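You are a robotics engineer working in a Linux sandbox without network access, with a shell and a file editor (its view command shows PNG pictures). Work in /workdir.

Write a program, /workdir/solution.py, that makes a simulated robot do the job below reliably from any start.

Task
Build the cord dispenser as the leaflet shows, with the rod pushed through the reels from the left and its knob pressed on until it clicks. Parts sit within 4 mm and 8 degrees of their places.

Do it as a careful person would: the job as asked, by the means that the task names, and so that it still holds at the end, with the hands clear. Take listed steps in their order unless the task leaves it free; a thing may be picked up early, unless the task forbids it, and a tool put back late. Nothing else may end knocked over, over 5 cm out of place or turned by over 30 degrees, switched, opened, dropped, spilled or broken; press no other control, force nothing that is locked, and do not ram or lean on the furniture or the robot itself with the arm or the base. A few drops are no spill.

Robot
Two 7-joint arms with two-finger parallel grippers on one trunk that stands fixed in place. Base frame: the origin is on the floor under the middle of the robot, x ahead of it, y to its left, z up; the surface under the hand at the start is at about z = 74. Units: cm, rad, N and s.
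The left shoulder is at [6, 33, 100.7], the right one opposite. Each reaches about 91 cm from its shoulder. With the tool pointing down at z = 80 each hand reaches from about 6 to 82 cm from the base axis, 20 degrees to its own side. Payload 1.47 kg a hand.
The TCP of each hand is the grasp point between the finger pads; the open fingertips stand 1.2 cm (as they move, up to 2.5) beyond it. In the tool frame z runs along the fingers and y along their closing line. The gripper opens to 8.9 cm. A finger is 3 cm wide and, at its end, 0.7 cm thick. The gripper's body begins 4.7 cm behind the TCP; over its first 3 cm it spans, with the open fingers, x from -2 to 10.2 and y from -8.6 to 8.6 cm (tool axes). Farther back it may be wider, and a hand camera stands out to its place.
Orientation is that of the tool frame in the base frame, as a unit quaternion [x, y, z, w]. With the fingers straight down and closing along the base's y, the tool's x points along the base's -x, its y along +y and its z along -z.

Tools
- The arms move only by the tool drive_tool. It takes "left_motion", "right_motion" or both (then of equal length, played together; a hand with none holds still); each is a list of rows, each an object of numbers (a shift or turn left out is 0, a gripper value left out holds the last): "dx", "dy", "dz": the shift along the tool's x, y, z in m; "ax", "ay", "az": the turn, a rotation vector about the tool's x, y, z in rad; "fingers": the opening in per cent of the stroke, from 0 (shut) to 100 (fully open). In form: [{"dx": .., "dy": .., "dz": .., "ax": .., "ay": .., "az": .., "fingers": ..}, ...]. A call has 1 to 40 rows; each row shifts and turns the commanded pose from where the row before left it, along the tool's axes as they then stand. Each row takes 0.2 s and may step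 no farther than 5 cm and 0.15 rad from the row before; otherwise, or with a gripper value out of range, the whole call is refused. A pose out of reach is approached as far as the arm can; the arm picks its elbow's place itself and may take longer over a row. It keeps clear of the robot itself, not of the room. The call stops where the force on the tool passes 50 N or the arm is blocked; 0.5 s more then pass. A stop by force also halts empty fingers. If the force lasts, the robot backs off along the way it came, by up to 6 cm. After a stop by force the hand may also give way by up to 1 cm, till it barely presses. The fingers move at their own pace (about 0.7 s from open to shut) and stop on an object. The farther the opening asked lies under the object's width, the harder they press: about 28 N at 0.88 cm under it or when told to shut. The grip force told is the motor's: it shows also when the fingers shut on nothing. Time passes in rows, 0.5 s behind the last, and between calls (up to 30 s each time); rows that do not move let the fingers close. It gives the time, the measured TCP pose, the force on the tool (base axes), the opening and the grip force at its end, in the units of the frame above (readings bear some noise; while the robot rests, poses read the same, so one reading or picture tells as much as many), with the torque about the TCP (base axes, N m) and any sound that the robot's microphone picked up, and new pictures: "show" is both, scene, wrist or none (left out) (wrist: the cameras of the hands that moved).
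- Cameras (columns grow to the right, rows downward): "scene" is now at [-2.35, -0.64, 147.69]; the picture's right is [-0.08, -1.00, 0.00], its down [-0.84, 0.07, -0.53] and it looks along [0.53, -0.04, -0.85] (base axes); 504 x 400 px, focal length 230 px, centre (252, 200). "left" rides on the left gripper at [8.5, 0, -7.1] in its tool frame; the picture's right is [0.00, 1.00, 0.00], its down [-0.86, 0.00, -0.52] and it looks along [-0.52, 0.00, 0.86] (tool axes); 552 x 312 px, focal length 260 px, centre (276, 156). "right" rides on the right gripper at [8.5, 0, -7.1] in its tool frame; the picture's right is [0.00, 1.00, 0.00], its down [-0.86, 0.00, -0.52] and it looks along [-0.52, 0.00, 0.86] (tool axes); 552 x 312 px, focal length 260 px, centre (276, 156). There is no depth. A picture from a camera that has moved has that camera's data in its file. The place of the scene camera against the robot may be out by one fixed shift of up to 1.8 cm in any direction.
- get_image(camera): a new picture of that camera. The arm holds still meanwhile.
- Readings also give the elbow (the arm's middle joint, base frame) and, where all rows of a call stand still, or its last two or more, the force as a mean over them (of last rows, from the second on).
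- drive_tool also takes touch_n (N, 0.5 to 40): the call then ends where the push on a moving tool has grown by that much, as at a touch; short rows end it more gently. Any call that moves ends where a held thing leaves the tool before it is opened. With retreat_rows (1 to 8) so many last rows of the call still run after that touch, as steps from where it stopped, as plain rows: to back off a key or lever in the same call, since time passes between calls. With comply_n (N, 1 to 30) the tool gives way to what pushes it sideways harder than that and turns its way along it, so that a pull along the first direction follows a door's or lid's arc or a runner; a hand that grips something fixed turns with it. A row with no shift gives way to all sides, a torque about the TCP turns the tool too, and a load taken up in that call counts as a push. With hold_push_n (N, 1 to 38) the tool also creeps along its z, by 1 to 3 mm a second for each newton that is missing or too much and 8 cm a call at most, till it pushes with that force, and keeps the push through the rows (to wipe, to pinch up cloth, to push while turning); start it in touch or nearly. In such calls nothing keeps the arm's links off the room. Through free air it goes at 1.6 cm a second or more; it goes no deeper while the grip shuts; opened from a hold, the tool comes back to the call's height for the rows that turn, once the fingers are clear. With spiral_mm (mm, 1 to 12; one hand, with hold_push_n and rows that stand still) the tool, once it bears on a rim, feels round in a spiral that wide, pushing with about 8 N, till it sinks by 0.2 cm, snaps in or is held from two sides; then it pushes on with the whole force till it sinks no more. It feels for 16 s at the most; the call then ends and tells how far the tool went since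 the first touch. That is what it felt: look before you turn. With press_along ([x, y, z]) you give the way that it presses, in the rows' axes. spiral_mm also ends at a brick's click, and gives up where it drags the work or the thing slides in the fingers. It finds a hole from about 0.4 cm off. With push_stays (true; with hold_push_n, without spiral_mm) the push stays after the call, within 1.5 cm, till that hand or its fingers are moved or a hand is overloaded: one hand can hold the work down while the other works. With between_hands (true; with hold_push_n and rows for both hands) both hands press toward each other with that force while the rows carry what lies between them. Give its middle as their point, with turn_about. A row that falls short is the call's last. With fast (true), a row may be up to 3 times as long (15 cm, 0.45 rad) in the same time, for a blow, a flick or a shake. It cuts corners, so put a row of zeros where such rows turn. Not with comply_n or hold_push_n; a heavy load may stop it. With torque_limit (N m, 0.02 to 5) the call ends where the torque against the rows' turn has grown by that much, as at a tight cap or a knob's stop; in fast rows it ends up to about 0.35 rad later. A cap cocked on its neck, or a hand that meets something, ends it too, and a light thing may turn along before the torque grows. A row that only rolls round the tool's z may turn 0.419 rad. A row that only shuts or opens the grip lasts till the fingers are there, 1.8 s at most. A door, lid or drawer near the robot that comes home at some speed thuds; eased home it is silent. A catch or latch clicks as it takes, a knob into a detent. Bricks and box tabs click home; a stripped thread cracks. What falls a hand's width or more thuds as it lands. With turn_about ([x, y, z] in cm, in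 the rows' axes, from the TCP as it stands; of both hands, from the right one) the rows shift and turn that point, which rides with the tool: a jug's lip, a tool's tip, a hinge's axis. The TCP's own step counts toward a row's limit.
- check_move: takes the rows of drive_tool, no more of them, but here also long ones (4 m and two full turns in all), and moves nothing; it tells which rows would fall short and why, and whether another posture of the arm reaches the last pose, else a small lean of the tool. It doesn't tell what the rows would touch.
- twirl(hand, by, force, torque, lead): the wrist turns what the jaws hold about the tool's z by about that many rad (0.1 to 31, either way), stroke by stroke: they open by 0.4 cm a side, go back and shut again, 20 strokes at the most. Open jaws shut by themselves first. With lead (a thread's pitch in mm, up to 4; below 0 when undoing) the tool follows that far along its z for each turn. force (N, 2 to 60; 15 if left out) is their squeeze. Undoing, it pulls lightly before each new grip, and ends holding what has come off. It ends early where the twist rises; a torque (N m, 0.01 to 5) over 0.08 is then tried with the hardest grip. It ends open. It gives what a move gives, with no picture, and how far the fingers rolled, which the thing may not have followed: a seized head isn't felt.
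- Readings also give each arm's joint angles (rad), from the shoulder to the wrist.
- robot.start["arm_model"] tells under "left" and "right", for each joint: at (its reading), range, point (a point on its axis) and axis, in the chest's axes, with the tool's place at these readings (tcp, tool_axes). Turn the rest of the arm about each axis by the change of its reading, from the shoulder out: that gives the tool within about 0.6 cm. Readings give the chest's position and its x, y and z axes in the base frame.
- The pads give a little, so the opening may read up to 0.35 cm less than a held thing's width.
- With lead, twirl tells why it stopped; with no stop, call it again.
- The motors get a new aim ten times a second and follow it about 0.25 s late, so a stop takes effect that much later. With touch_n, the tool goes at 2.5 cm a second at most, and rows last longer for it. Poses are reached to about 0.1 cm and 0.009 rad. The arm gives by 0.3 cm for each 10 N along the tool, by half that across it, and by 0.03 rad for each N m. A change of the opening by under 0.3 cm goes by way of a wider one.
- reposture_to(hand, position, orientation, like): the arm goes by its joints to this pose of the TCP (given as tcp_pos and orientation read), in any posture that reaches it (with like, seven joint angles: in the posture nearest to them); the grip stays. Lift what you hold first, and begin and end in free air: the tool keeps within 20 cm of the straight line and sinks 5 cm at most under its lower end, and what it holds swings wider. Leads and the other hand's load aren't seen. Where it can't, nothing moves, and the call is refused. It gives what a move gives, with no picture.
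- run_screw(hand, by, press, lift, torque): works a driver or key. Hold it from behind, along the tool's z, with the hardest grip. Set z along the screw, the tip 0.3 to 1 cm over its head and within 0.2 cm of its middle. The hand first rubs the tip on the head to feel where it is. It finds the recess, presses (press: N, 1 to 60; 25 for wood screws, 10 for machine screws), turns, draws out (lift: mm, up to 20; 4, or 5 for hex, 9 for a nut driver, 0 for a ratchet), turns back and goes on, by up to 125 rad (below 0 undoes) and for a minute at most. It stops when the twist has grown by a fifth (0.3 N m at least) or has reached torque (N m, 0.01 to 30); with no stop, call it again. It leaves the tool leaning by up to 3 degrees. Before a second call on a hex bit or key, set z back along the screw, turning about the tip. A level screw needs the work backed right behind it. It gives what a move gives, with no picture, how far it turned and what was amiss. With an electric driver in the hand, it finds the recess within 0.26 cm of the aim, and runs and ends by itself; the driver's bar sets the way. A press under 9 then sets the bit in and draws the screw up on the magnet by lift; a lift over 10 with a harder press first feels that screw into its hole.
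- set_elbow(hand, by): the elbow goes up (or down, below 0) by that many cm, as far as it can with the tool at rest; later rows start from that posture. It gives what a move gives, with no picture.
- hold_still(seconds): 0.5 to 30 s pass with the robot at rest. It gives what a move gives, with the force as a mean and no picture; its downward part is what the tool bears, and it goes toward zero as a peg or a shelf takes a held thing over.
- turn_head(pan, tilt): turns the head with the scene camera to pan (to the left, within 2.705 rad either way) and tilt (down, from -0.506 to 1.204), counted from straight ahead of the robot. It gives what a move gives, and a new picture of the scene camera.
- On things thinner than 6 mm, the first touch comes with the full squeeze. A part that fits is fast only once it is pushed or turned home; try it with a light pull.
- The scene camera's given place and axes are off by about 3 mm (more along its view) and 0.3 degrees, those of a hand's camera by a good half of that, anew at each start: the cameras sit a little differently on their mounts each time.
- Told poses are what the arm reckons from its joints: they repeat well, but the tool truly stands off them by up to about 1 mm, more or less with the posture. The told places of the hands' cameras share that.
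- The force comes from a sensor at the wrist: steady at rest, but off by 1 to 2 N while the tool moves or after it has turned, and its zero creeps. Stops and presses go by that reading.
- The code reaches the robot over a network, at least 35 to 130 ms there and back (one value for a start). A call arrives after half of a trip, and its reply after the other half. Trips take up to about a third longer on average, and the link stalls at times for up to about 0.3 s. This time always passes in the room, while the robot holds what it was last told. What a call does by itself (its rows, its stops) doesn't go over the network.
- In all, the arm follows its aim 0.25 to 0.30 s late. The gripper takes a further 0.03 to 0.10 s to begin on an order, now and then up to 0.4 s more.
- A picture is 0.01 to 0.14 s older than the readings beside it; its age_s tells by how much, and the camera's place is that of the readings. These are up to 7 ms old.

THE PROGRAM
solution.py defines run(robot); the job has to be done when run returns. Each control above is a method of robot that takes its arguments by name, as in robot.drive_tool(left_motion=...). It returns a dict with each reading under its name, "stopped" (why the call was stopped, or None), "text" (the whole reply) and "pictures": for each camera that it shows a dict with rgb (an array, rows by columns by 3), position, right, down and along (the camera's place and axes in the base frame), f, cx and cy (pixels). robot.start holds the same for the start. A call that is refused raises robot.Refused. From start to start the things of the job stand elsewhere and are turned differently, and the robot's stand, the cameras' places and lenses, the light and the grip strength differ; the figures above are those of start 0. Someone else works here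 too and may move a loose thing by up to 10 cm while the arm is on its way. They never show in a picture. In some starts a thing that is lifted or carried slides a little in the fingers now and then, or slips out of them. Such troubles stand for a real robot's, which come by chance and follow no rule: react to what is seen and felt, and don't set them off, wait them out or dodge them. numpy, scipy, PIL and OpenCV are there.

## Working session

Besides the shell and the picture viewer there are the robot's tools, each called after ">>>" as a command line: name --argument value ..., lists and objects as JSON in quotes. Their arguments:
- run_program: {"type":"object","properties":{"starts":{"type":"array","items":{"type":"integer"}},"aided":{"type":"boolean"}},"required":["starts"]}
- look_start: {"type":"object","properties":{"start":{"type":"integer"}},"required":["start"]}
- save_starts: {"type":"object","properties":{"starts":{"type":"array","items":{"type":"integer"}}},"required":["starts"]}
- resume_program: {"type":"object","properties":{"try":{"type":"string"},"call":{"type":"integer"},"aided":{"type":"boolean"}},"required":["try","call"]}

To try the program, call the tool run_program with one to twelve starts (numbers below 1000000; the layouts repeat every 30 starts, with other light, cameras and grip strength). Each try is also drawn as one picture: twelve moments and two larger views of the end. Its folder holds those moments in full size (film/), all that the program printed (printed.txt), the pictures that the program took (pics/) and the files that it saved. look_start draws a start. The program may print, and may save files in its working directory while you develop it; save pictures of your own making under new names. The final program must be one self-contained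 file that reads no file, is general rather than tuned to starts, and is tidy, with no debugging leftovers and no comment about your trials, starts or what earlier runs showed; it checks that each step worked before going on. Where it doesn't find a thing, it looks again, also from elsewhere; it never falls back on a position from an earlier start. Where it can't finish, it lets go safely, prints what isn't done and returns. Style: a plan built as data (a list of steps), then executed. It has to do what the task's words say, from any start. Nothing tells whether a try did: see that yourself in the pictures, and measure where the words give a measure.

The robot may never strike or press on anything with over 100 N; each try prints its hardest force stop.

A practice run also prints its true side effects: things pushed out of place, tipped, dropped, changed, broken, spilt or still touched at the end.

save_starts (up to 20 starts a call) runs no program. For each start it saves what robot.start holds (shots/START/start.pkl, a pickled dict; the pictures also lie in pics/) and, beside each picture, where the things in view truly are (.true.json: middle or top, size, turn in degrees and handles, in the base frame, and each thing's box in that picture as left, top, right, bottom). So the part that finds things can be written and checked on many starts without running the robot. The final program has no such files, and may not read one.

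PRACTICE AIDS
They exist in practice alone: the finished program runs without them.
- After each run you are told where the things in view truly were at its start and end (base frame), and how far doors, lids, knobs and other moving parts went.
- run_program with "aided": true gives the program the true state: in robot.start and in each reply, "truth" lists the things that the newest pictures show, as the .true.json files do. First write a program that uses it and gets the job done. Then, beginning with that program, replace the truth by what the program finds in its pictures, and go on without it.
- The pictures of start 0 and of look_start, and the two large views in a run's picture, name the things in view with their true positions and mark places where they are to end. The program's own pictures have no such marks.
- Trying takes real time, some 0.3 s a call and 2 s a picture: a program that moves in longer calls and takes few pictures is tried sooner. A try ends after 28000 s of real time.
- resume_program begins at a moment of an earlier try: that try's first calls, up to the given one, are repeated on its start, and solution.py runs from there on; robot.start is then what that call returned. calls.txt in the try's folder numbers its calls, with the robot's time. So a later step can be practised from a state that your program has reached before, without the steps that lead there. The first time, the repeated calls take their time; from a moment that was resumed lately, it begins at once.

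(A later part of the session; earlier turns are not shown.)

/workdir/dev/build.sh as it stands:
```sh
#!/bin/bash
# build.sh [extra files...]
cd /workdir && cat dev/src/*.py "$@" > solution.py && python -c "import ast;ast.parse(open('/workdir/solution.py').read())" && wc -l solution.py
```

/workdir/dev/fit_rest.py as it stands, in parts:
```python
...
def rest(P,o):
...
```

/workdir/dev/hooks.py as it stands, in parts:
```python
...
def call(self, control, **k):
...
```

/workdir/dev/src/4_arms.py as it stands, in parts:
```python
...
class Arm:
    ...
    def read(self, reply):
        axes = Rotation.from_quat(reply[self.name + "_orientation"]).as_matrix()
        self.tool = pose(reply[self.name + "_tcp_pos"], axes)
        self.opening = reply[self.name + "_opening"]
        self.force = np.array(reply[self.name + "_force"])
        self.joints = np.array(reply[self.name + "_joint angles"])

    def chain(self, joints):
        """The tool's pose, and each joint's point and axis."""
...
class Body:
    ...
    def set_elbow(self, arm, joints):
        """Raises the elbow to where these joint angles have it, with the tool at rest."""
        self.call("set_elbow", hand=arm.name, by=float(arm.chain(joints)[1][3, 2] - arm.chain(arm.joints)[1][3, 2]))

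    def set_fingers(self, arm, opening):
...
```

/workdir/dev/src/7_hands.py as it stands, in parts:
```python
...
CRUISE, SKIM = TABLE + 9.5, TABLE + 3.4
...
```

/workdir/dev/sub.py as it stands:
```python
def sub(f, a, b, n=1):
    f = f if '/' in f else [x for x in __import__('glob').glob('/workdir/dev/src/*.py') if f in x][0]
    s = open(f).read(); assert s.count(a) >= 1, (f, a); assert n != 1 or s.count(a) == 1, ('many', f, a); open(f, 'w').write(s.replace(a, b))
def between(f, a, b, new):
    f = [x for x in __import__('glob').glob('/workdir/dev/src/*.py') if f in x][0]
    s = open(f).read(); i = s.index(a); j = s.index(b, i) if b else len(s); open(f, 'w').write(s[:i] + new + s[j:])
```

View /workdir/runs/033_start63/film.png

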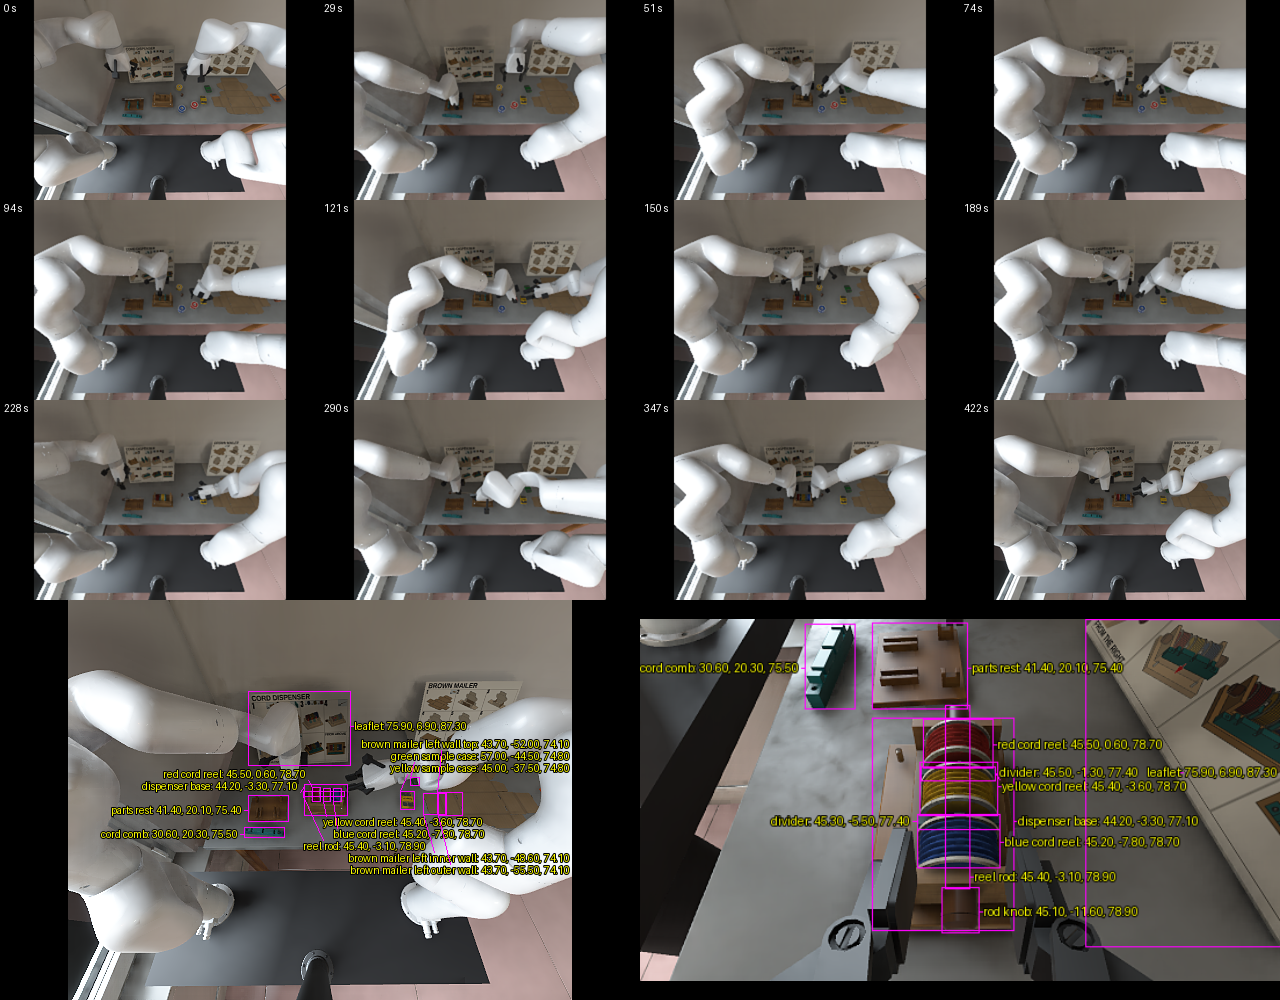

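```bash
cd /workdir; cat > /tmp/p.py <<'E'
exec(open('/workdir/dev/sub.py').read())
sub('4_arms', '''        """Raises the elbow to where these joint angles have it, with the tool at rest."""
        self.call("set_elbow", hand=arm.name, by=float(arm.chain(joints)[1][3, 2] - arm.chain(arm.joints)[1][3, 2]))
''', '''        """Raises the elbow, with the tool at rest, at least to where these joint angles have it."""
        lack = arm.chain(joints)[1][3, 2] - arm.chain(arm.joints)[1][3, 2]
        self.call("set_elbow", hand=arm.name, by=float(max(lack, 0) + 2))
''')
E
python /tmp/p.py; dev/build.sh dev/hooks.py; grep -h "reviewed knob" runs/03[12]*/dev.log | sed 's/.*knob \[//;s/,.*//' | sort | tr '\n' ' '
```

```text
2292 solution.py
0.48 0.51 0.52 0.54 0.54 0.56 0.56 0.57 0.6 0.63 0.63 0.64 0.64 0.67 0.67 0.68 0.69 0.7 0.71 0.71 0.74 0.75 0.8 
```

>>> run_program --starts '[3,29,37,39,43,65,66,67,68,69,70,71]' --aided true

```text
start 3: the program ran to its end; ended at 512 s after 287 calls; force stops 0; side effects: none; picture: runs/034_start3/film.png
truly, at the start (base frame, cm): dispenser base middle [44.2, -3.2, 77.1], turned -92.0 degrees; divider middle [39.1, 23.6, 76.6], turned -88.0 degrees; divider middle [39.3, 16.6, 76.6], turned -88.0 degrees; red cord reel middle [39.4, -28.5, 75.5], turned 61.0 degrees; yellow cord reel middle [57.9, -18.4, 75.5], turned 24.0 degrees; blue cord reel middle [36.1, -18.0, 75.5], turned 56.0 degrees; reel rod middle [45.1, 21.4, 76.7], turned 2.0 degrees; cord comb middle [30.6, 20.3, 75.5], turned -95.0 degrees; rod knob middle [50.1, -20.1, 75.1], turned -11.0 degrees; parts rest middle [41.4, 20.1, 75.4], turned -88.0 degrees; yellow sample case middle [45.0, -37.5, 74.8], turned -6.0 degrees; leaflet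 middle [75.9, 6.9, 87.3], turned -87.0 degrees; green sample case middle [57.0, -44.5, 74.8], turned 5.0 degrees; brown mailer left inner wall middle [43.7, -48.6, 74.1], turned to 0.0 degrees (shut 90.0, open 0.0); brown mailer left wall top middle [43.7, -52.0, 74.1], turned to 0.0 degrees (shut 90.0, open 0.0)
truly, at the end (base frame, cm): dispenser base middle [44.3, -3.7, 77.1], turned -92.0 degrees; divider middle [45.5, -1.6, 77.4], turned -92.0 degrees; divider middle [45.4, -5.9, 77.4], turned -92.0 degrees; red cord reel middle [45.6, 0.3, 78.7], turned -2.0 degrees; yellow cord reel middle [45.4, -4.0, 78.7], turned -2.0 degrees; blue cord reel middle [45.2, -8.2, 78.7], turned -2.0 degrees; reel rod middle [45.4, -3.4, 78.9], turned -2.0 degrees; cord comb middle [40.0, -3.6, 77.1], turned -92.0 degrees; rod knob middle [45.1, -11.9, 78.9], turned -2.0 degrees; parts rest middle [41.4, 20.1, 75.4], turned -88.0 degrees; yellow sample case middle [45.0, -37.5, 74.8], turned -6.0 degrees; brown mailer left inner wall middle [43.7, -48.6, 74.1], turned to 0.0 degrees (shut 90.0, open 0.0); brown mailer left wall top middle [43.7, -52.0, 74.1], turned to 0.0 degrees (shut 90.0, open 0.0); green sample case middle [57.0, -44.5, 74.8], turned 5.0 degrees; brown mailer left front ear middle [35.3, -56.6, 74.1], turned to -0.0 degrees (shut 90.0, open 0.0); brown mailer left outer wall middle [43.7, -55.5, 74.1], turned to -0.0 degrees (shut 90.0, open 0.0)
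truly, parts that move: brown mailer left inner wall turns from 90 (shut) to 0 (open) degrees: 0 at the start, 0 to 0 on the way, 0 at the end; brown mailer left wall top turns from 90 (shut) to 0 (open) degrees: 0 at the start, 0 to 0 on the way, 0 at the end; brown mailer left outer wall turns from 90 (shut) to 0 (open) degrees: -0 at the start, -0 to -0 on the way, -0 at the end; brown mailer left front ear turns from 90 (shut) to 0 (open) degrees: -0 at the start, -0 to -0 on the way, -0 at the end; brown mailer left back ear turns from 90 (shut) to 0 (open) degrees: 0 at the start, 0 to 0 on the way, 0 at the end
calls 287 views 87 real 751 cpu 67

start 29: the program ran to its end; ended at 611 s after 326 calls; force stops 0; side effects: none; picture: runs/034_start29/film.png
truly, at the start (base frame, cm): dispenser base middle [45.2, -0.5, 77.1], turned -90.0 degrees; divider middle [33.6, 27.1, 76.6], turned -100.0 degrees; divider middle [32.4, 20.2, 76.6], turned -100.0 degrees; red cord reel middle [46.8, -32.8, 75.5], turned 161.0 degrees; yellow cord reel middle [51.2, -15.9, 75.5], turned -108.0 degrees; blue cord reel middle [31.9, -23.8, 75.5], turned 114.0 degrees; reel rod middle [39.1, 23.7, 76.7], turned -10.0 degrees; cord comb middle [29.2, -9.6, 75.5], turned -67.0 degrees; rod knob middle [43.7, -18.2, 75.1], turned -49.0 degrees; parts rest middle [35.2, 23.3, 75.4], turned -100.0 degrees; leaflet middle [73.1, 4.5, 87.3], turned -98.0 degrees; yellow sample case middle [40.0, -42.5, 74.8], turned -6.0 degrees
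truly, at the end (base frame, cm): dispenser base middle [45.1, -0.5, 77.1], turned -91.0 degrees; divider middle [46.2, 1.6, 77.4], turned -91.0 degrees; divider middle [46.2, -2.7, 77.4], turned -91.0 degrees; red cord reel middle [46.3, 3.5, 78.7], turned 179.0 degrees; yellow cord reel middle [46.3, -0.8, 78.7], turned -1.0 degrees; blue cord reel middle [46.2, -5.0, 78.7], turned -1.0 degrees; reel rod middle [46.3, -0.2, 78.9], turned -1.0 degrees; cord comb middle [40.9, -0.4, 77.1], turned 89.0 degrees; rod knob middle [46.1, -8.7, 78.9], turned -1.0 degrees; parts rest middle [35.1, 23.3, 75.4], turned -100.0 degrees; yellow sample case middle [40.0, -42.5, 74.8], turned -6.0 degrees; brown mailer left inner wall middle [38.7, -53.6, 74.1], turned to 0.0 degrees (shut 90.0, open 0.0); brown mailer left wall top middle [38.7, -57.0, 74.1], turned to 0.0 degrees (shut 90.0, open 0.0); leaflet middle [73.1, 4.5, 87.3], turned -98.0 degrees; brown mailer left outer wall middle [38.7, -60.5, 74.1], turned to -0.0 degrees (shut 90.0, open 0.0); brown mailer left front ear middle [30.2, -61.6, 74.1], turned to -0.0 degrees (shut 90.0, open 0.0)
truly, parts that move: brown mailer left inner wall turns from 90 (shut) to 0 (open) degrees: 0 at the start, 0 to 0 on the way, 0 at the end; brown mailer left wall top turns from 90 (shut) to 0 (open) degrees: 0 at the start, 0 to 0 on the way, 0 at the end; brown mailer left outer wall turns from 90 (shut) to 0 (open) degrees: -0 at the start, -0 to -0 on the way, -0 at the end; brown mailer left back ear turns from 90 (shut) to 0 (open) degrees: 0 at the start, 0 to 0 on the way, 0 at the end; brown mailer left lid wing turns from 90 (shut) to 0 (open) degrees: 0 at the start, 0 to 0 on the way, 0 at the end; brown mailer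 left front ear turns from 90 (shut) to 0 (open) degrees: -0 at the start, -0 to -0 on the way, -0 at the end
Trouble on the way to 'comb on its pins': a part slipped out of the fingers.
calls 326 views 98 real 899 cpu 75

start 37: the program ran to its end; ended at 554 s after 307 calls; force stops 0; side effects: none; picture: runs/034_start37/film.png
truly, at the start (base frame, cm): dispenser base middle [50.9, 0.7, 77.1], turned -160.0 degrees; divider middle [52.1, 26.8, 76.6], turned -73.0 degrees; divider middle [54.2, 20.1, 76.6], turned -73.0 degrees; red cord reel middle [36.9, -35.1, 75.5], turned -53.0 degrees; yellow cord reel middle [59.8, -16.7, 75.5], turned -85.0 degrees; blue cord reel middle [40.5, -18.0, 75.5], turned -132.0 degrees; reel rod middle [58.5, 26.3, 76.7], turned 17.0 degrees; cord comb middle [39.2, 18.6, 75.5], turned -72.0 degrees; rod knob middle [52.8, -16.3, 75.1], turned -106.0 degrees; parts rest middle [55.3, 24.1, 75.4], turned -73.0 degrees; yellow sample case middle [50.0, -42.5, 74.8], turned -6.0 degrees; leaflet middle [79.5, -9.4, 87.3], turned -76.0 degrees
truly, at the end (base frame, cm): dispenser base middle [50.2, 0.1, 77.1], turned -97.0 degrees; divider middle [51.6, 2.1, 77.4], turned -97.0 degrees; divider middle [51.0, -2.2, 77.4], turned -97.0 degrees; red cord reel middle [51.8, 4.0, 78.7], turned -7.0 degrees; yellow cord reel middle [51.3, -0.3, 78.7], turned 173.0 degrees; blue cord reel middle [50.7, -4.4, 78.7], turned 173.0 degrees; reel rod middle [51.4, 0.3, 78.9], turned -7.0 degrees; cord comb middle [46.0, 0.7, 77.1], turned -98.0 degrees; rod knob middle [50.3, -8.1, 78.9], turned 173.0 degrees; parts rest middle [55.2, 24.1, 75.4], turned -73.0 degrees; yellow sample case middle [50.0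, -42.5, 74.8], turned -6.0 degrees; brown mailer left inner wall middle [48.7, -53.6, 74.1], turned to 0.0 degrees (shut 90.0, open 0.0); brown mailer left front ear middle [40.3, -61.6, 74.1], turned to -0.0 degrees (shut 90.0, open 0.0); brown mailer left outer wall middle [48.7, -60.5, 74.1], turned to -0.0 degrees (shut 90.0, open 0.0); brown mailer left back ear middle [57.1, -61.6, 74.1], turned to 0.0 degrees (shut 90.0, open 0.0)
truly, parts that move: brown mailer left inner wall turns from 90 (shut) to 0 (open) degrees: 0 at the start, 0 to 0 on the way, 0 at the end; brown mailer left front ear turns from 90 (shut) to 0 (open) degrees: -0 at the start, -0 to -0 on the way, -0 at the end; brown mailer left outer wall turns from 90 (shut) to 0 (open) degrees: -0 at the start, -0 to -0 on the way, -0 at the end; brown mailer left back ear turns from 90 (shut) to 0 (open) degrees: 0 at the start, 0 to 0 on the way, 0 at the end; brown mailer left wall top turns from 90 (shut) to 0 (open) degrees: 0 at the start, 0 to 0 on the way, 0 at the end
Trouble on the way to 'base standing with its pins toward the robot': a part slipped out of the fingers.
calls 307 views 97 real 830 cpu 76

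start 39: the program ran to its end; ended at 551 s after 322 calls; force stops 0; side effects: none; picture: runs/034_start39/film.png
truly, at the start (base frame, cm): dispenser base middle [54.3, 3.9, 77.1], turned 5.0 degrees; divider middle [56.0, 28.5, 76.6], turned -74.0 degrees; divider middle [57.9, 21.7, 76.6], turned -74.0 degrees; red cord reel middle [46.6, -12.1, 75.5], turned 149.0 degrees; yellow cord reel middle [62.9, -18.7, 75.5], turned -86.0 degrees; blue cord reel middle [37.2, -10.7, 75.5], turned 41.0 degrees; reel rod middle [62.4, 27.8, 76.7], turned 15.0 degrees; cord comb middle [42.7, 18.3, 75.5], turned 88.0 degrees; rod knob middle [54.5, -25.8, 75.1], turned 78.0 degrees; parts rest middle [59.1, 25.7, 75.4], turned -74.0 degrees; yellow sample case middle [50.0, -42.5, 74.8], turned -6.0 degrees; leaflet middle [81.1, 2.9, 87.3], turned -98.0 degrees
truly, at the end (base frame, cm): dispenser base middle [54.1, 3.5, 77.1], turned -90.0 degrees; divider middle [55.4, 5.6, 77.4], turned -90.0 degrees; divider middle [55.3, 1.4, 77.4], turned -90.0 degrees; red cord reel middle [55.3, 7.5, 78.7], turned 180.0 degrees; yellow cord reel middle [55.3, 3.3, 78.7], turned 0.0 degrees; blue cord reel middle [55.3, -0.9, 78.7], turned 0.0 degrees; reel rod middle [55.3, 3.8, 78.9], turned 0.0 degrees; cord comb middle [49.9, 3.6, 77.1], turned 90.0 degrees; rod knob middle [55.3, -4.7, 78.9], turned 0.0 degrees; parts rest middle [59.1, 25.7, 75.4], turned -74.0 degrees; yellow sample case middle [50.0, -42.5, 74.8], turned -6.0 degrees; brown mailer left inner wall middle [48.7, -53.6, 74.1], turned to 0.0 degrees (shut 90.0, open 0.0); brown mailer left wall top middle [48.7, -57.0, 74.1], turned to 0.0 degrees (shut 90.0, open 0.0); brown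 mailer left front ear middle [40.3, -61.6, 74.1], turned to -0.0 degrees (shut 90.0, open 0.0); brown mailer left outer wall middle [48.7, -60.5, 74.1], turned to -0.0 degrees (shut 90.0, open 0.0); leaflet middle [81.1, 2.9, 87.3], turned -98.0 degrees
truly, parts that move: brown mailer left inner wall turns from 90 (shut) to 0 (open) degrees: 0 at the start, 0 to 0 on the way, 0 at the end; brown mailer left wall top turns from 90 (shut) to 0 (open) degrees: 0 at the start, 0 to 0 on the way, 0 at the end; brown mailer left outer wall turns from 90 (shut) to 0 (open) degrees: -0 at the start, -0 to -0 on the way, -0 at the end; brown mailer left back ear turns from 90 (shut) to 0 (open) degrees: 0 at the start, 0 to 0 on the way, 0 at the end; brown mailer left front ear turns from 90 (shut) to 0 (open) degrees: -0 at the start, -0 to -0 on the way, -0 at the end
Trouble on the way to 'knob on the rod': the knob is not between the fingers.
calls 322 views 98 real 841 cpu 70

start 43: the program ran to its end; ended at 731 s after 405 calls; force stops 0; side effects: none; picture: runs/034_start43/film.png
truly, at the start (base frame, cm): dispenser base middle [59.9, -2.9, 77.1], turned -79.0 degrees; divider middle [40.5, 27.8, 76.6], turned -85.0 degrees; divider middle [41.1, 20.8, 76.6], turned -85.0 degrees; red cord reel middle [51.0, -33.6, 75.5], turned -66.0 degrees; yellow cord reel middle [60.0, -18.0, 75.5], turned -136.0 degrees; blue cord reel middle [39.6, -11.9, 75.5], turned -54.0 degrees; reel rod middle [46.7, 25.9, 76.7], turned 5.0 degrees; cord comb middle [49.1, 7.6, 75.5], turned 83.0 degrees; rod knob middle [68.5, -26.0, 75.1], turned -87.0 degrees; parts rest middle [43.0, 24.5, 75.4], turned -85.0 degrees
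truly, at the end (base frame, cm): dispenser base middle [59.7, -2.7, 77.1], turned -103.0 degrees; divider middle [61.3, -0.9, 77.4], turned -103.0 degrees; divider middle [60.3, -5.1, 77.4], turned -103.0 degrees; red cord reel middle [61.7, 0.9, 78.7], turned 167.0 degrees; yellow cord reel middle [60.8, -3.2, 78.7], turned 167.0 degrees; blue cord reel middle [59.9, -7.3, 78.7], turned -13.0 degrees; reel rod middle [60.9, -2.7, 78.9], turned -13.0 degrees; cord comb middle [55.5, -1.8, 77.1], turned -102.0 degrees; rod knob middle [59.0, -10.9, 78.9], turned 167.0 degrees; parts rest middle [43.0, 24.5, 75.4], turned -85.0 degrees; yellow sample case middle [50.0, -42.5, 74.8], turned -6.0 degrees; brown mailer left inner wall middle [48.7, -53.6, 74.1], turned to 0.0 degrees (shut 90.0, open 0.0); brown mailer left wall top middle [48.7, -57.0, 74.1], turned to 0.0 degrees (shut 90.0, open 0.0); brown mailer left front ear middle [40.3, -61.6, 74.1], turned to -0.0 degrees (shut 90.0, open 0.0); brown mailer left outer wall middle [48.7, -60.5, 74.1], turned to -0.0 degrees (shut 90.0, open 0.0); brown mailer left back ear middle [57.1, -61.6, 74.1], turned to 0.0 degrees (shut 90.0, open 0.0)
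truly, parts that move: brown mailer left inner wall turns from 90 (shut) to 0 (open) degrees: 0 at the start, 0 to 0 on the way, 0 at the end; brown mailer left wall top turns from 90 (shut) to 0 (open) degrees: 0 at the start, 0 to 0 on the way, 0 at the end; brown mailer left front ear turns from 90 (shut) to 0 (open) degrees: -0 at the start, -0 to -0 on the way, -0 at the end; brown mailer left outer wall turns from 90 (shut) to 0 (open) degrees: -0 at the start, -0 to -0 on the way, -0 at the end; brown mailer left back ear turns from 90 (shut) to 0 (open) degrees: 0 at the start, 0 to 0 on the way, 0 at the end; brown mailer left lid wing turns from 90 (shut) to 0 (open) degrees: 0 at the start, 0 to 0 on the way, 0 at the end
Trouble on the way to 'comb on its pins': a part slipped out of the fingers.
Trouble on the way to 'comb on its pins': a pose is out of the right hand's reach.
Trouble on the way to 'comb on its pins': a pose is out of the right hand's reach.
calls 405 views 118 real 1049 cpu 83

start 65: the program ran to its end; ended at 516 s after 306 calls; force stops 0; side effects: none; picture: runs/034_start65/film.png
truly, at the start (base frame, cm): dispenser base middle [40.0, 2.0, 77.1], turned -165.0 degrees; divider middle [45.0, 26.0, 76.6], turned -121.0 degrees; divider middle [41.4, 20.0, 76.6], turned -121.0 degrees; red cord reel middle [49.3, -26.3, 75.5], turned -167.0 degrees; yellow cord reel middle [58.7, 3.1, 75.5], turned 72.0 degrees; blue cord reel middle [40.8, -12.4, 75.5], turned -133.0 degrees; reel rod middle [48.9, 20.8, 76.7], turned -31.0 degrees; cord comb middle [57.7, -13.3, 75.5], turned -174.0 degrees; rod knob middle [55.9, -29.3, 75.1], turned 8.0 degrees; parts rest middle [45.2, 21.8, 75.4], turned -121.0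 degrees; yellow sample case middle [45.0, -42.5, 74.8], turned -6.0 degrees; leaflet middle [76.8, -3.6, 87.3], turned -89.0 degrees; green sample case middle [57.0, -49.5, 74.8], turned 5.0 degrees; brown mailer left inner wall middle [43.7, -53.6, 74.1], turned to 0.0 degrees (shut 90.0, open 0.0)
truly, at the end (base frame, cm): dispenser base middle [36.3, 1.7, 77.1], turned -90.0 degrees; divider middle [37.5, 3.8, 77.4], turned -90.0 degrees; divider middle [37.4, -0.5, 77.4], turned -90.0 degrees; red cord reel middle [37.4, 5.7, 78.7], turned 180.0 degrees; yellow cord reel middle [37.4, 1.4, 78.7], turned 180.0 degrees; blue cord reel middle [37.4, -2.8, 78.7], turned 180.0 degrees; reel rod middle [37.4, 2.0, 78.9], turned 0.0 degrees; cord comb middle [32.1, 1.7, 77.1], turned 90.0 degrees; rod knob middle [37.4, -6.5, 78.9], turned 0.0 degrees; parts rest middle [45.1, 21.8, 75.4], turned -122.0 degrees; yellow sample case middle [45.0, -42.5, 74.8], turned -6.0 degrees; brown mailer left inner wall middle [43.7, -53.6, 74.1], turned to 0.0 degrees (shut 90.0, open 0.0); green sample case middle [57.0, -49.5, 74.8], turned 5.0 degrees; brown mailer left wall top middle [43.7, -57.0, 74.1], turned to 0.0 degrees (shut 90.0, open 0.0); brown mailer left outer wall middle [43.7, -60.5, 74.1], turned to -0.0 degrees (shut 90.0, open 0.0); brown mailer left front ear middle [35.3, -61.6, 74.1], turned to -0.0 degrees (shut 90.0, open 0.0)
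truly, parts that move: brown mailer left inner wall turns from 90 (shut) to 0 (open) degrees: 0 at the start, 0 to 0 on the way, 0 at the end; brown mailer left wall top turns from 90 (shut) to 0 (open) degrees: 0 at the start, 0 to 0 on the way, 0 at the end; brown mailer left outer wall turns from 90 (shut) to 0 (open) degrees: -0 at the start, -0 to -0 on the way, -0 at the end; brown mailer left front ear turns from 90 (shut) to 0 (open) degrees: -0 at the start, -0 to -0 on the way, -0 at the end; brown mailer left back ear turns from 90 (shut) to 0 (open) degrees: 0 at the start, 0 to 0 on the way, 0 at the end
Trouble on the way to 'base standing with its pins toward the robot': a part slipped out of the fingers.
calls 306 views 90 real 732 cpu 51

start 66: the program ran to its end; ended at 552 s after 313 calls; force stops 0; side effects: none; picture: runs/034_start66/film.png
truly, at the start (base frame, cm): dispenser base middle [46.8, 12.8, 77.1], turned -69.0 degrees; divider middle [41.6, 38.5, 76.6], turned -121.0 degrees; divider middle [38.0, 32.5, 76.6], turned -121.0 degrees; red cord reel middle [29.3, -14.3, 75.5], turned 87.0 degrees; yellow cord reel middle [51.4, -7.9, 75.5], turned -122.0 degrees; blue cord reel middle [37.0, -8.5, 75.5], turned -83.0 degrees; reel rod middle [45.5, 33.4, 76.7], turned -31.0 degrees; cord comb middle [32.7, 4.6, 75.5], turned 80.0 degrees; rod knob middle [51.7, -18.8, 75.1], turned 9.0 degrees; parts rest middle [41.7, 34.4, 75.4], turned -121.0 degrees; yellow sample case middle [40.0, -32.5, 74.8], turned -6.0 degrees; leaflet middle [70.6, 16.3, 87.3], turned -90.0 degrees; green sample case middle [52.0, -39.5, 74.8], turned 5.0 degrees
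truly, at the end (base frame, cm): dispenser base middle [45.7, 7.5, 77.1], turned -90.0 degrees; divider middle [46.8, 9.6, 77.4], turned -90.0 degrees; divider middle [46.9, 5.3, 77.4], turned -90.0 degrees; red cord reel middle [46.9, 11.5, 78.7], turned 0.0 degrees; yellow cord reel middle [46.9, 7.2, 78.7], turned 0.0 degrees; blue cord reel middle [46.9, 3.0, 78.7], turned 0.0 degrees; reel rod middle [46.9, 7.8, 78.9], turned 0.0 degrees; cord comb middle [41.5, 7.5, 77.1], turned 90.0 degrees; rod knob middle [46.9, -0.7, 78.9], turned 0.0 degrees; yellow sample case middle [40.0, -32.5, 74.8], turned -6.0 degrees; parts rest middle [41.7, 34.4, 75.4], turned -121.0 degrees; brown mailer left inner wall middle [38.7, -43.6, 74.1], turned to 0.0 degrees (shut 90.0, open 0.0); brown mailer left wall top middle [38.7, -47.0, 74.1], turned to 0.0 degrees (shut 90.0, open 0.0); green sample case middle [52.0, -39.5, 74.8], turned 5.0 degrees; leaflet middle [70.6, 16.3, 87.3], turned -90.0 degrees; brown mailer left outer wall middle [38.7, -50.5, 74.1], turned to -0.0 degrees (shut 90.0, open 0.0)
truly, parts that move: brown mailer left inner wall turns from 90 (shut) to 0 (open) degrees: 0 at the start, 0 to 0 on the way, 0 at the end; brown mailer left wall top turns from 90 (shut) to 0 (open) degrees: 0 at the start, 0 to 0 on the way, 0 at the end; brown mailer left outer wall turns from 90 (shut) to 0 (open) degrees: -0 at the start, -0 to -0 on the way, -0 at the end; brown mailer left front ear turns from 90 (shut) to 0 (open) degrees: -0 at the start, -0 to -0 on the way, -0 at the end; brown mailer left back ear turns from 90 (shut) to 0 (open) degrees: 0 at the start, 0 to 0 on the way, 0 at the end; brown mailer left lid wing turns from 90 (shut) to 0 (open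) degrees: 0 at the start, 0 to 0 on the way, 0 at the end
calls 313 views 96 real 818 cpu 80

start 67: the program ran to its end; ended at 531 s after 300 calls; force stops 0; side effects: none; picture: runs/034_start67/film.png
truly, at the start (base frame, cm): dispenser base middle [50.9, 0.7, 77.1], turned -160.0 degrees; divider middle [52.1, 26.8, 76.6], turned -73.0 degrees; divider middle [54.2, 20.1, 76.6], turned -73.0 degrees; red cord reel middle [36.9, -35.1, 75.5], turned -53.0 degrees; yellow cord reel middle [59.8, -16.7, 75.5], turned -85.0 degrees; blue cord reel middle [40.5, -18.0, 75.5], turned -132.0 degrees; reel rod middle [58.5, 26.3, 76.7], turned 17.0 degrees; cord comb middle [39.2, 18.6, 75.5], turned -72.0 degrees; rod knob middle [52.8, -16.3, 75.1], turned -106.0 degrees; yellow sample case middle [50.0, -42.5, 74.8], turned -6.0 degrees; parts rest middle [55.3, 24.1, 75.4], turned -73.0 degrees; leaflet middle [79.5, -9.4, 87.3], turned -76.0 degrees; brown mailer left inner wall middle [48.7, -53.6, 74.1], turned to 0.0 degrees (shut 90.0, open 0.0)
truly, at the end (base frame, cm): dispenser base middle [53.7, -1.4, 77.1], turned -90.0 degrees; divider middle [54.9, 0.7, 77.4], turned -90.0 degrees; divider middle [54.9, -3.6, 77.4], turned -90.0 degrees; red cord reel middle [54.9, 2.6, 78.7], turned 0.0 degrees; yellow cord reel middle [54.9, -1.7, 78.7], turned 0.0 degrees; blue cord reel middle [54.8, -5.9, 78.7], turned 180.0 degrees; reel rod middle [54.9, -1.1, 78.9], turned 0.0 degrees; cord comb middle [49.5, -1.4, 77.1], turned -90.0 degrees; rod knob middle [54.8, -9.6, 78.9], turned 180.0 degrees; parts rest middle [55.2, 24.1, 75.4], turned -73.0 degrees; yellow sample case middle [50.0, -42.5, 74.8], turned -6.0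 degrees; brown mailer left inner wall middle [48.7, -53.6, 74.1], turned to 0.0 degrees (shut 90.0, open 0.0); brown mailer left front ear middle [40.3, -61.6, 74.1], turned to -0.0 degrees (shut 90.0, open 0.0); brown mailer left outer wall middle [48.7, -60.5, 74.1], turned to -0.0 degrees (shut 90.0, open 0.0); brown mailer left back ear middle [57.1, -61.6, 74.1], turned to 0.0 degrees (shut 90.0, open 0.0)
truly, parts that move: brown mailer left inner wall turns from 90 (shut) to 0 (open) degrees: 0 at the start, 0 to 0 on the way, 0 at the end; brown mailer left wall top turns from 90 (shut) to 0 (open) degrees: 0 at the start, 0 to 0 on the way, 0 at the end; brown mailer left front ear turns from 90 (shut) to 0 (open) degrees: -0 at the start, -0 to -0 on the way, -0 at the end; brown mailer left outer wall turns from 90 (shut) to 0 (open) degrees: -0 at the start, -0 to -0 on the way, -0 at the end; brown mailer left back ear turns from 90 (shut) to 0 (open) degrees: 0 at the start, 0 to 0 on the way, 0 at the end; brown mailer left lid wing turns from 90 (shut) to 0 (open) degrees: 0 at the start, 0 to 0 on the way, 0 at the end
calls 300 views 90 real 745 cpu 52

start 68: the program ran to its end; ended at 611 s after 323 calls; force stops 0; side effects: none; picture: runs/034_start68/film.png
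truly, at the start (base frame, cm): dispenser base middle [66.7, 2.7, 77.1], turned -92.0 degrees; divider middle [56.7, 28.2, 76.6], turned -111.0 degrees; divider middle [54.2, 21.7, 76.6], turned -111.0 degrees; red cord reel middle [53.8, -33.5, 75.5], turned 142.0 degrees; yellow cord reel middle [75.6, -15.2, 75.5], turned -18.0 degrees; blue cord reel middle [66.8, -23.9, 75.5], turned 29.0 degrees; reel rod middle [61.5, 23.9, 76.7], turned -21.0 degrees; cord comb middle [49.7, -13.1, 75.5], turned -169.0 degrees; rod knob middle [57.2, -19.3, 75.1], turned -114.0 degrees; parts rest middle [57.6, 24.2, 75.4], turned -111.0 degrees
truly, at the end (base frame, cm): dispenser base middle [66.7, 2.9, 77.1], turned -93.0 degrees; divider middle [67.9, 4.9, 77.4], turned -93.0 degrees; divider middle [67.7, 0.7, 77.4], turned -93.0 degrees; red cord reel middle [68.0, 6.8, 78.7], turned 177.0 degrees; yellow cord reel middle [67.8, 2.6, 78.7], turned -3.0 degrees; blue cord reel middle [67.6, -1.6, 78.7], turned -3.0 degrees; reel rod middle [67.8, 3.1, 78.9], turned -3.0 degrees; cord comb middle [62.5, 3.2, 77.1], turned 87.0 degrees; rod knob middle [67.4, -5.3, 78.9], turned -3.0 degrees; parts rest middle [57.5, 24.2, 75.4], turned -111.0 degrees; yellow sample case middle [60.0, -42.5, 74.8], turned -6.0 degrees; brown mailer left inner wall middle [58.7, -53.6, 74.1], turned to 0.0 degrees (shut 90.0, open 0.0); brown mailer left front ear middle [50.2, -61.6, 74.1], turned to -0.0 degrees (shut 90.0, open 0.0); brown mailer left outer wall middle [58.7, -60.5, 74.1], turned to -0.0 degrees (shut 90.0, open 0.0)
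truly, parts that move: brown mailer left inner wall turns from 90 (shut) to 0 (open) degrees: 0 at the start, 0 to 0 on the way, 0 at the end; brown mailer left front ear turns from 90 (shut) to 0 (open) degrees: -0 at the start, -0 to -0 on the way, -0 at the end; brown mailer left wall top turns from 90 (shut) to 0 (open) degrees: 0 at the start, 0 to 0 on the way, 0 at the end; brown mailer left outer wall turns from 90 (shut) to 0 (open) degrees: -0 at the start, -0 to -0 on the way, -0 at the end; brown mailer left back ear turns from 90 (shut) to 0 (open) degrees: 0 at the start, 0 to 0 on the way, 0 at the end
calls 323 views 104 real 914 cpu 97

start 69: the program ran to its end; ended at 548 s after 312 calls; force stops 0; side effects: none; picture: runs/034_start69/film.png
truly, at the start (base frame, cm): dispenser base middle [54.3, 3.9, 77.1], turned 5.0 degrees; divider middle [56.0, 28.5, 76.6], turned -74.0 degrees; divider middle [57.9, 21.7, 76.6], turned -74.0 degrees; red cord reel middle [46.6, -12.1, 75.5], turned 149.0 degrees; yellow cord reel middle [62.9, -18.7, 75.5], turned -86.0 degrees; blue cord reel middle [37.2, -10.7, 75.5], turned 41.0 degrees; reel rod middle [62.4, 27.8, 76.7], turned 15.0 degrees; cord comb middle [42.7, 18.3, 75.5], turned 88.0 degrees; rod knob middle [54.5, -25.8, 75.1], turned 78.0 degrees; parts rest middle [59.1, 25.7, 75.4], turned -74.0 degrees; leaflet middle [81.1, 2.9, 87.3], turned -98.0 degrees
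truly, at the end (base frame, cm): dispenser base middle [57.1, -0.7, 77.1], turned -92.0 degrees; divider middle [58.3, 1.4, 77.4], turned -92.0 degrees; divider middle [58.2, -2.9, 77.4], turned -92.0 degrees; red cord reel middle [58.4, 3.3, 78.7], turned 178.0 degrees; yellow cord reel middle [58.2, -1.0, 78.7], turned 178.0 degrees; blue cord reel middle [58.1, -5.1, 78.7], turned -2.0 degrees; reel rod middle [58.3, -0.4, 78.9], turned -2.0 degrees; cord comb middle [52.8, -0.6, 77.1], turned 89.0 degrees; rod knob middle [58.0, -8.9, 78.9], turned 178.0 degrees; parts rest middle [59.1, 25.7, 75.4], turned -74.0 degrees; yellow sample case middle [50.0, -42.5, 74.8], turned -6.0 degrees; brown mailer left inner wall middle [48.7, -53.6, 74.1], turned to 0.0 degrees (shut 90.0, open 0.0); brown mailer left wall top middle [48.7, -57.0, 74.1], turned to 0.0 degrees (shut 90.0, open 0.0); brown mailer left front ear middle [40.3, -61.6, 74.1], turned to -0.0 degrees (shut 90.0, open 0.0); brown mailer left outer wall middle [48.7, -60.5, 74.1], turned to -0.0 degrees (shut 90.0, open 0.0); leaflet middle [81.1, 2.9, 87.3], turned -98.0 degrees
truly, parts that move: brown mailer left inner wall turns from 90 (shut) to 0 (open) degrees: 0 at the start, 0 to 0 on the way, 0 at the end; brown mailer left wall top turns from 90 (shut) to 0 (open) degrees: 0 at the start, 0 to 0 on the way, 0 at the end; brown mailer left outer wall turns from 90 (shut) to 0 (open) degrees: -0 at the start, -0 to -0 on the way, -0 at the end; brown mailer left back ear turns from 90 (shut) to 0 (open) degrees: 0 at the start, 0 to 0 on the way, 0 at the end; brown mailer left lid wing turns from 90 (shut) to 0 (open) degrees: 0 at the start, 0 to 0 on the way, 0 at the end; brown mailer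 left front ear turns from 90 (shut) to 0 (open) degrees: -0 at the start, -0 to -0 on the way, -0 at the end
calls 312 views 96 real 827 cpu 61

start 70: the program ran to its end; ended at 522 s after 304 calls; force stops 0; side effects: none; picture: runs/034_start70/film.png
truly, at the start (base frame, cm): dispenser base middle [45.2, 2.5, 77.1], turned 62.0 degrees; divider middle [30.1, 27.3, 76.6], turned -62.0 degrees; divider middle [33.4, 21.1, 76.6], turned -62.0 degrees; red cord reel middle [48.2, -34.1, 75.5], turned 144.0 degrees; yellow cord reel middle [42.0, -12.6, 75.5], turned 2.0 degrees; blue cord reel middle [28.0, -14.5, 75.5], turned 18.0 degrees; reel rod middle [36.5, 28.0, 76.7], turned 28.0 degrees; cord comb middle [28.5, 5.0, 75.5], turned 123.0 degrees; rod knob middle [47.9, -21.1, 75.1], turned -171.0 degrees; parts rest middle [33.7, 25.3, 75.4], turned -62.0 degrees; leaflet middle [72.4, 0.5, 87.3], turned -98.0 degrees; yellow sample case middle [40.0, -42.5, 74.8], turned -6.0 degrees
truly, at the end (base frame, cm): dispenser base middle [45.3, 2.3, 77.1], turned -91.0 degrees; divider middle [46.5, 4.3, 77.4], turned -91.0 degrees; divider middle [46.4, 0.1, 77.4], turned -91.0 degrees; red cord reel middle [46.5, 6.3, 78.7], turned 179.0 degrees; yellow cord reel middle [46.4, 2.0, 78.7], turned -1.0 degrees; blue cord reel middle [46.3, -2.2, 78.7], turned -1.0 degrees; reel rod middle [46.5, 2.5, 78.9], turned -1.0 degrees; cord comb middle [41.1, 2.3, 77.1], turned -91.0 degrees; rod knob middle [46.3, -5.9, 78.9], turned 179.0 degrees; parts rest middle [33.7, 25.3, 75.4], turned -62.0 degrees; yellow sample case middle [40.0, -42.5, 74.8], turned -6.0 degrees; brown mailer left inner wall middle [38.7, -53.6,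 74.1], turned to 0.0 degrees (shut 90.0, open 0.0); green sample case middle [52.0, -49.5, 74.8], turned 5.0 degrees; brown mailer left wall top middle [38.7, -57.0, 74.1], turned to 0.0 degrees (shut 90.0, open 0.0); leaflet middle [72.4, 0.5, 87.3], turned -98.0 degrees; brown mailer left outer wall middle [38.7, -60.5, 74.1], turned to -0.0 degrees (shut 90.0, open 0.0)
truly, parts that move: brown mailer left inner wall turns from 90 (shut) to 0 (open) degrees: 0 at the start, 0 to 0 on the way, 0 at the end; brown mailer left wall top turns from 90 (shut) to 0 (open) degrees: 0 at the start, 0 to 0 on the way, 0 at the end; brown mailer left back ear turns from 90 (shut) to 0 (open) degrees: 0 at the start, 0 to 0 on the way, 0 at the end; brown mailer left outer wall turns from 90 (shut) to 0 (open) degrees: -0 at the start, -0 to -0 on the way, -0 at the end; brown mailer left front ear turns from 90 (shut) to 0 (open) degrees: -0 at the start, -0 to -0 on the way, -0 at the end
calls 304 views 91 real 736 cpu 51

start 71: the program ran to its end; ended at 551 s after 337 calls; force stops 0; side effects: none; picture: runs/034_start71/film.png
truly, at the start (base frame, cm): dispenser base middle [53.0, 3.8, 77.1], turned -162.0 degrees; divider middle [48.5, 28.0, 76.6], turned -91.0 degrees; divider middle [48.4, 21.0, 76.6], turned -91.0 degrees; red cord reel middle [38.4, -27.3, 75.5], turned -56.0 degrees; yellow cord reel middle [59.0, -17.5, 75.5], turned 56.0 degrees; blue cord reel middle [44.0, -10.9, 75.5], turned 119.0 degrees; reel rod middle [54.5, 25.5, 76.7], turned -1.0 degrees; cord comb middle [35.2, -12.6, 75.5], turned 108.0 degrees; rod knob middle [47.1, -18.2, 75.1], turned 0.0 degrees; parts rest middle [50.7, 24.4, 75.4],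 turned -91.0 degrees; yellow sample case middle [50.0, -42.5, 74.8], turned -6.0 degrees
truly, at the end (base frame, cm): dispenser base middle [57.2, -1.5, 77.1], turned -90.0 degrees; divider middle [58.4, 0.6, 77.4], turned -90.0 degrees; divider middle [58.4, -3.6, 77.4], turned -90.0 degrees; red cord reel middle [58.4, 2.5, 78.7], turned 0.0 degrees; yellow cord reel middle [58.4, -1.7, 78.7], turned 0.0 degrees; blue cord reel middle [58.4, -5.9, 78.7], turned 180.0 degrees; reel rod middle [58.4, -1.2, 78.9], turned 0.0 degrees; cord comb middle [53.0, -1.5, 77.1], turned 89.0 degrees; rod knob middle [58.4, -9.7, 78.9], turned 0.0 degrees; parts rest middle [50.7, 24.4, 75.4], turned -91.0 degrees; yellow sample case middle [50.0, -42.5, 74.8], turned -6.0 degrees; brown mailer left inner wall middle [48.7, -53.6, 74.1], turned to 0.0 degrees (shut 90.0, open 0.0); brown mailer left wall top middle [48.7, -57.0, 74.1], turned to 0.0 degrees (shut 90.0, open 0.0); brown mailer left front ear middle [40.3, -61.6, 74.1], turned to -0.0 degrees (shut 90.0, open 0.0); green sample case middle [62.0, -49.5, 74.8], turned 5.0 degrees; brown mailer left outer wall middle [48.7, -60.5, 74.1], turned to -0.0 degrees (shut 90.0, open 0.0)
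truly, parts that move: brown mailer left inner wall turns from 90 (shut) to 0 (open) degrees: 0 at the start, 0 to 0 on the way, 0 at the end; brown mailer left wall top turns from 90 (shut) to 0 (open) degrees: 0 at the start, 0 to 0 on the way, 0 at the end; brown mailer left front ear turns from 90 (shut) to 0 (open) degrees: -0 at the start, -0 to -0 on the way, -0 at the end; brown mailer left outer wall turns from 90 (shut) to 0 (open) degrees: -0 at the start, -0 to -0 on the way, -0 at the end; brown mailer left back ear turns from 90 (shut) to 0 (open) degrees: 0 at the start, 0 to 0 on the way, 0 at the end; brown mailer left lid wing turns from 90 (shut) to 0 (open) degrees: 0 at the start, 0 to 0 on the way, 0 at the end
Trouble on the way to 'knob on the rod': a part slipped out of the fingers.
calls 337 views 104 real 807 cpu 67
```

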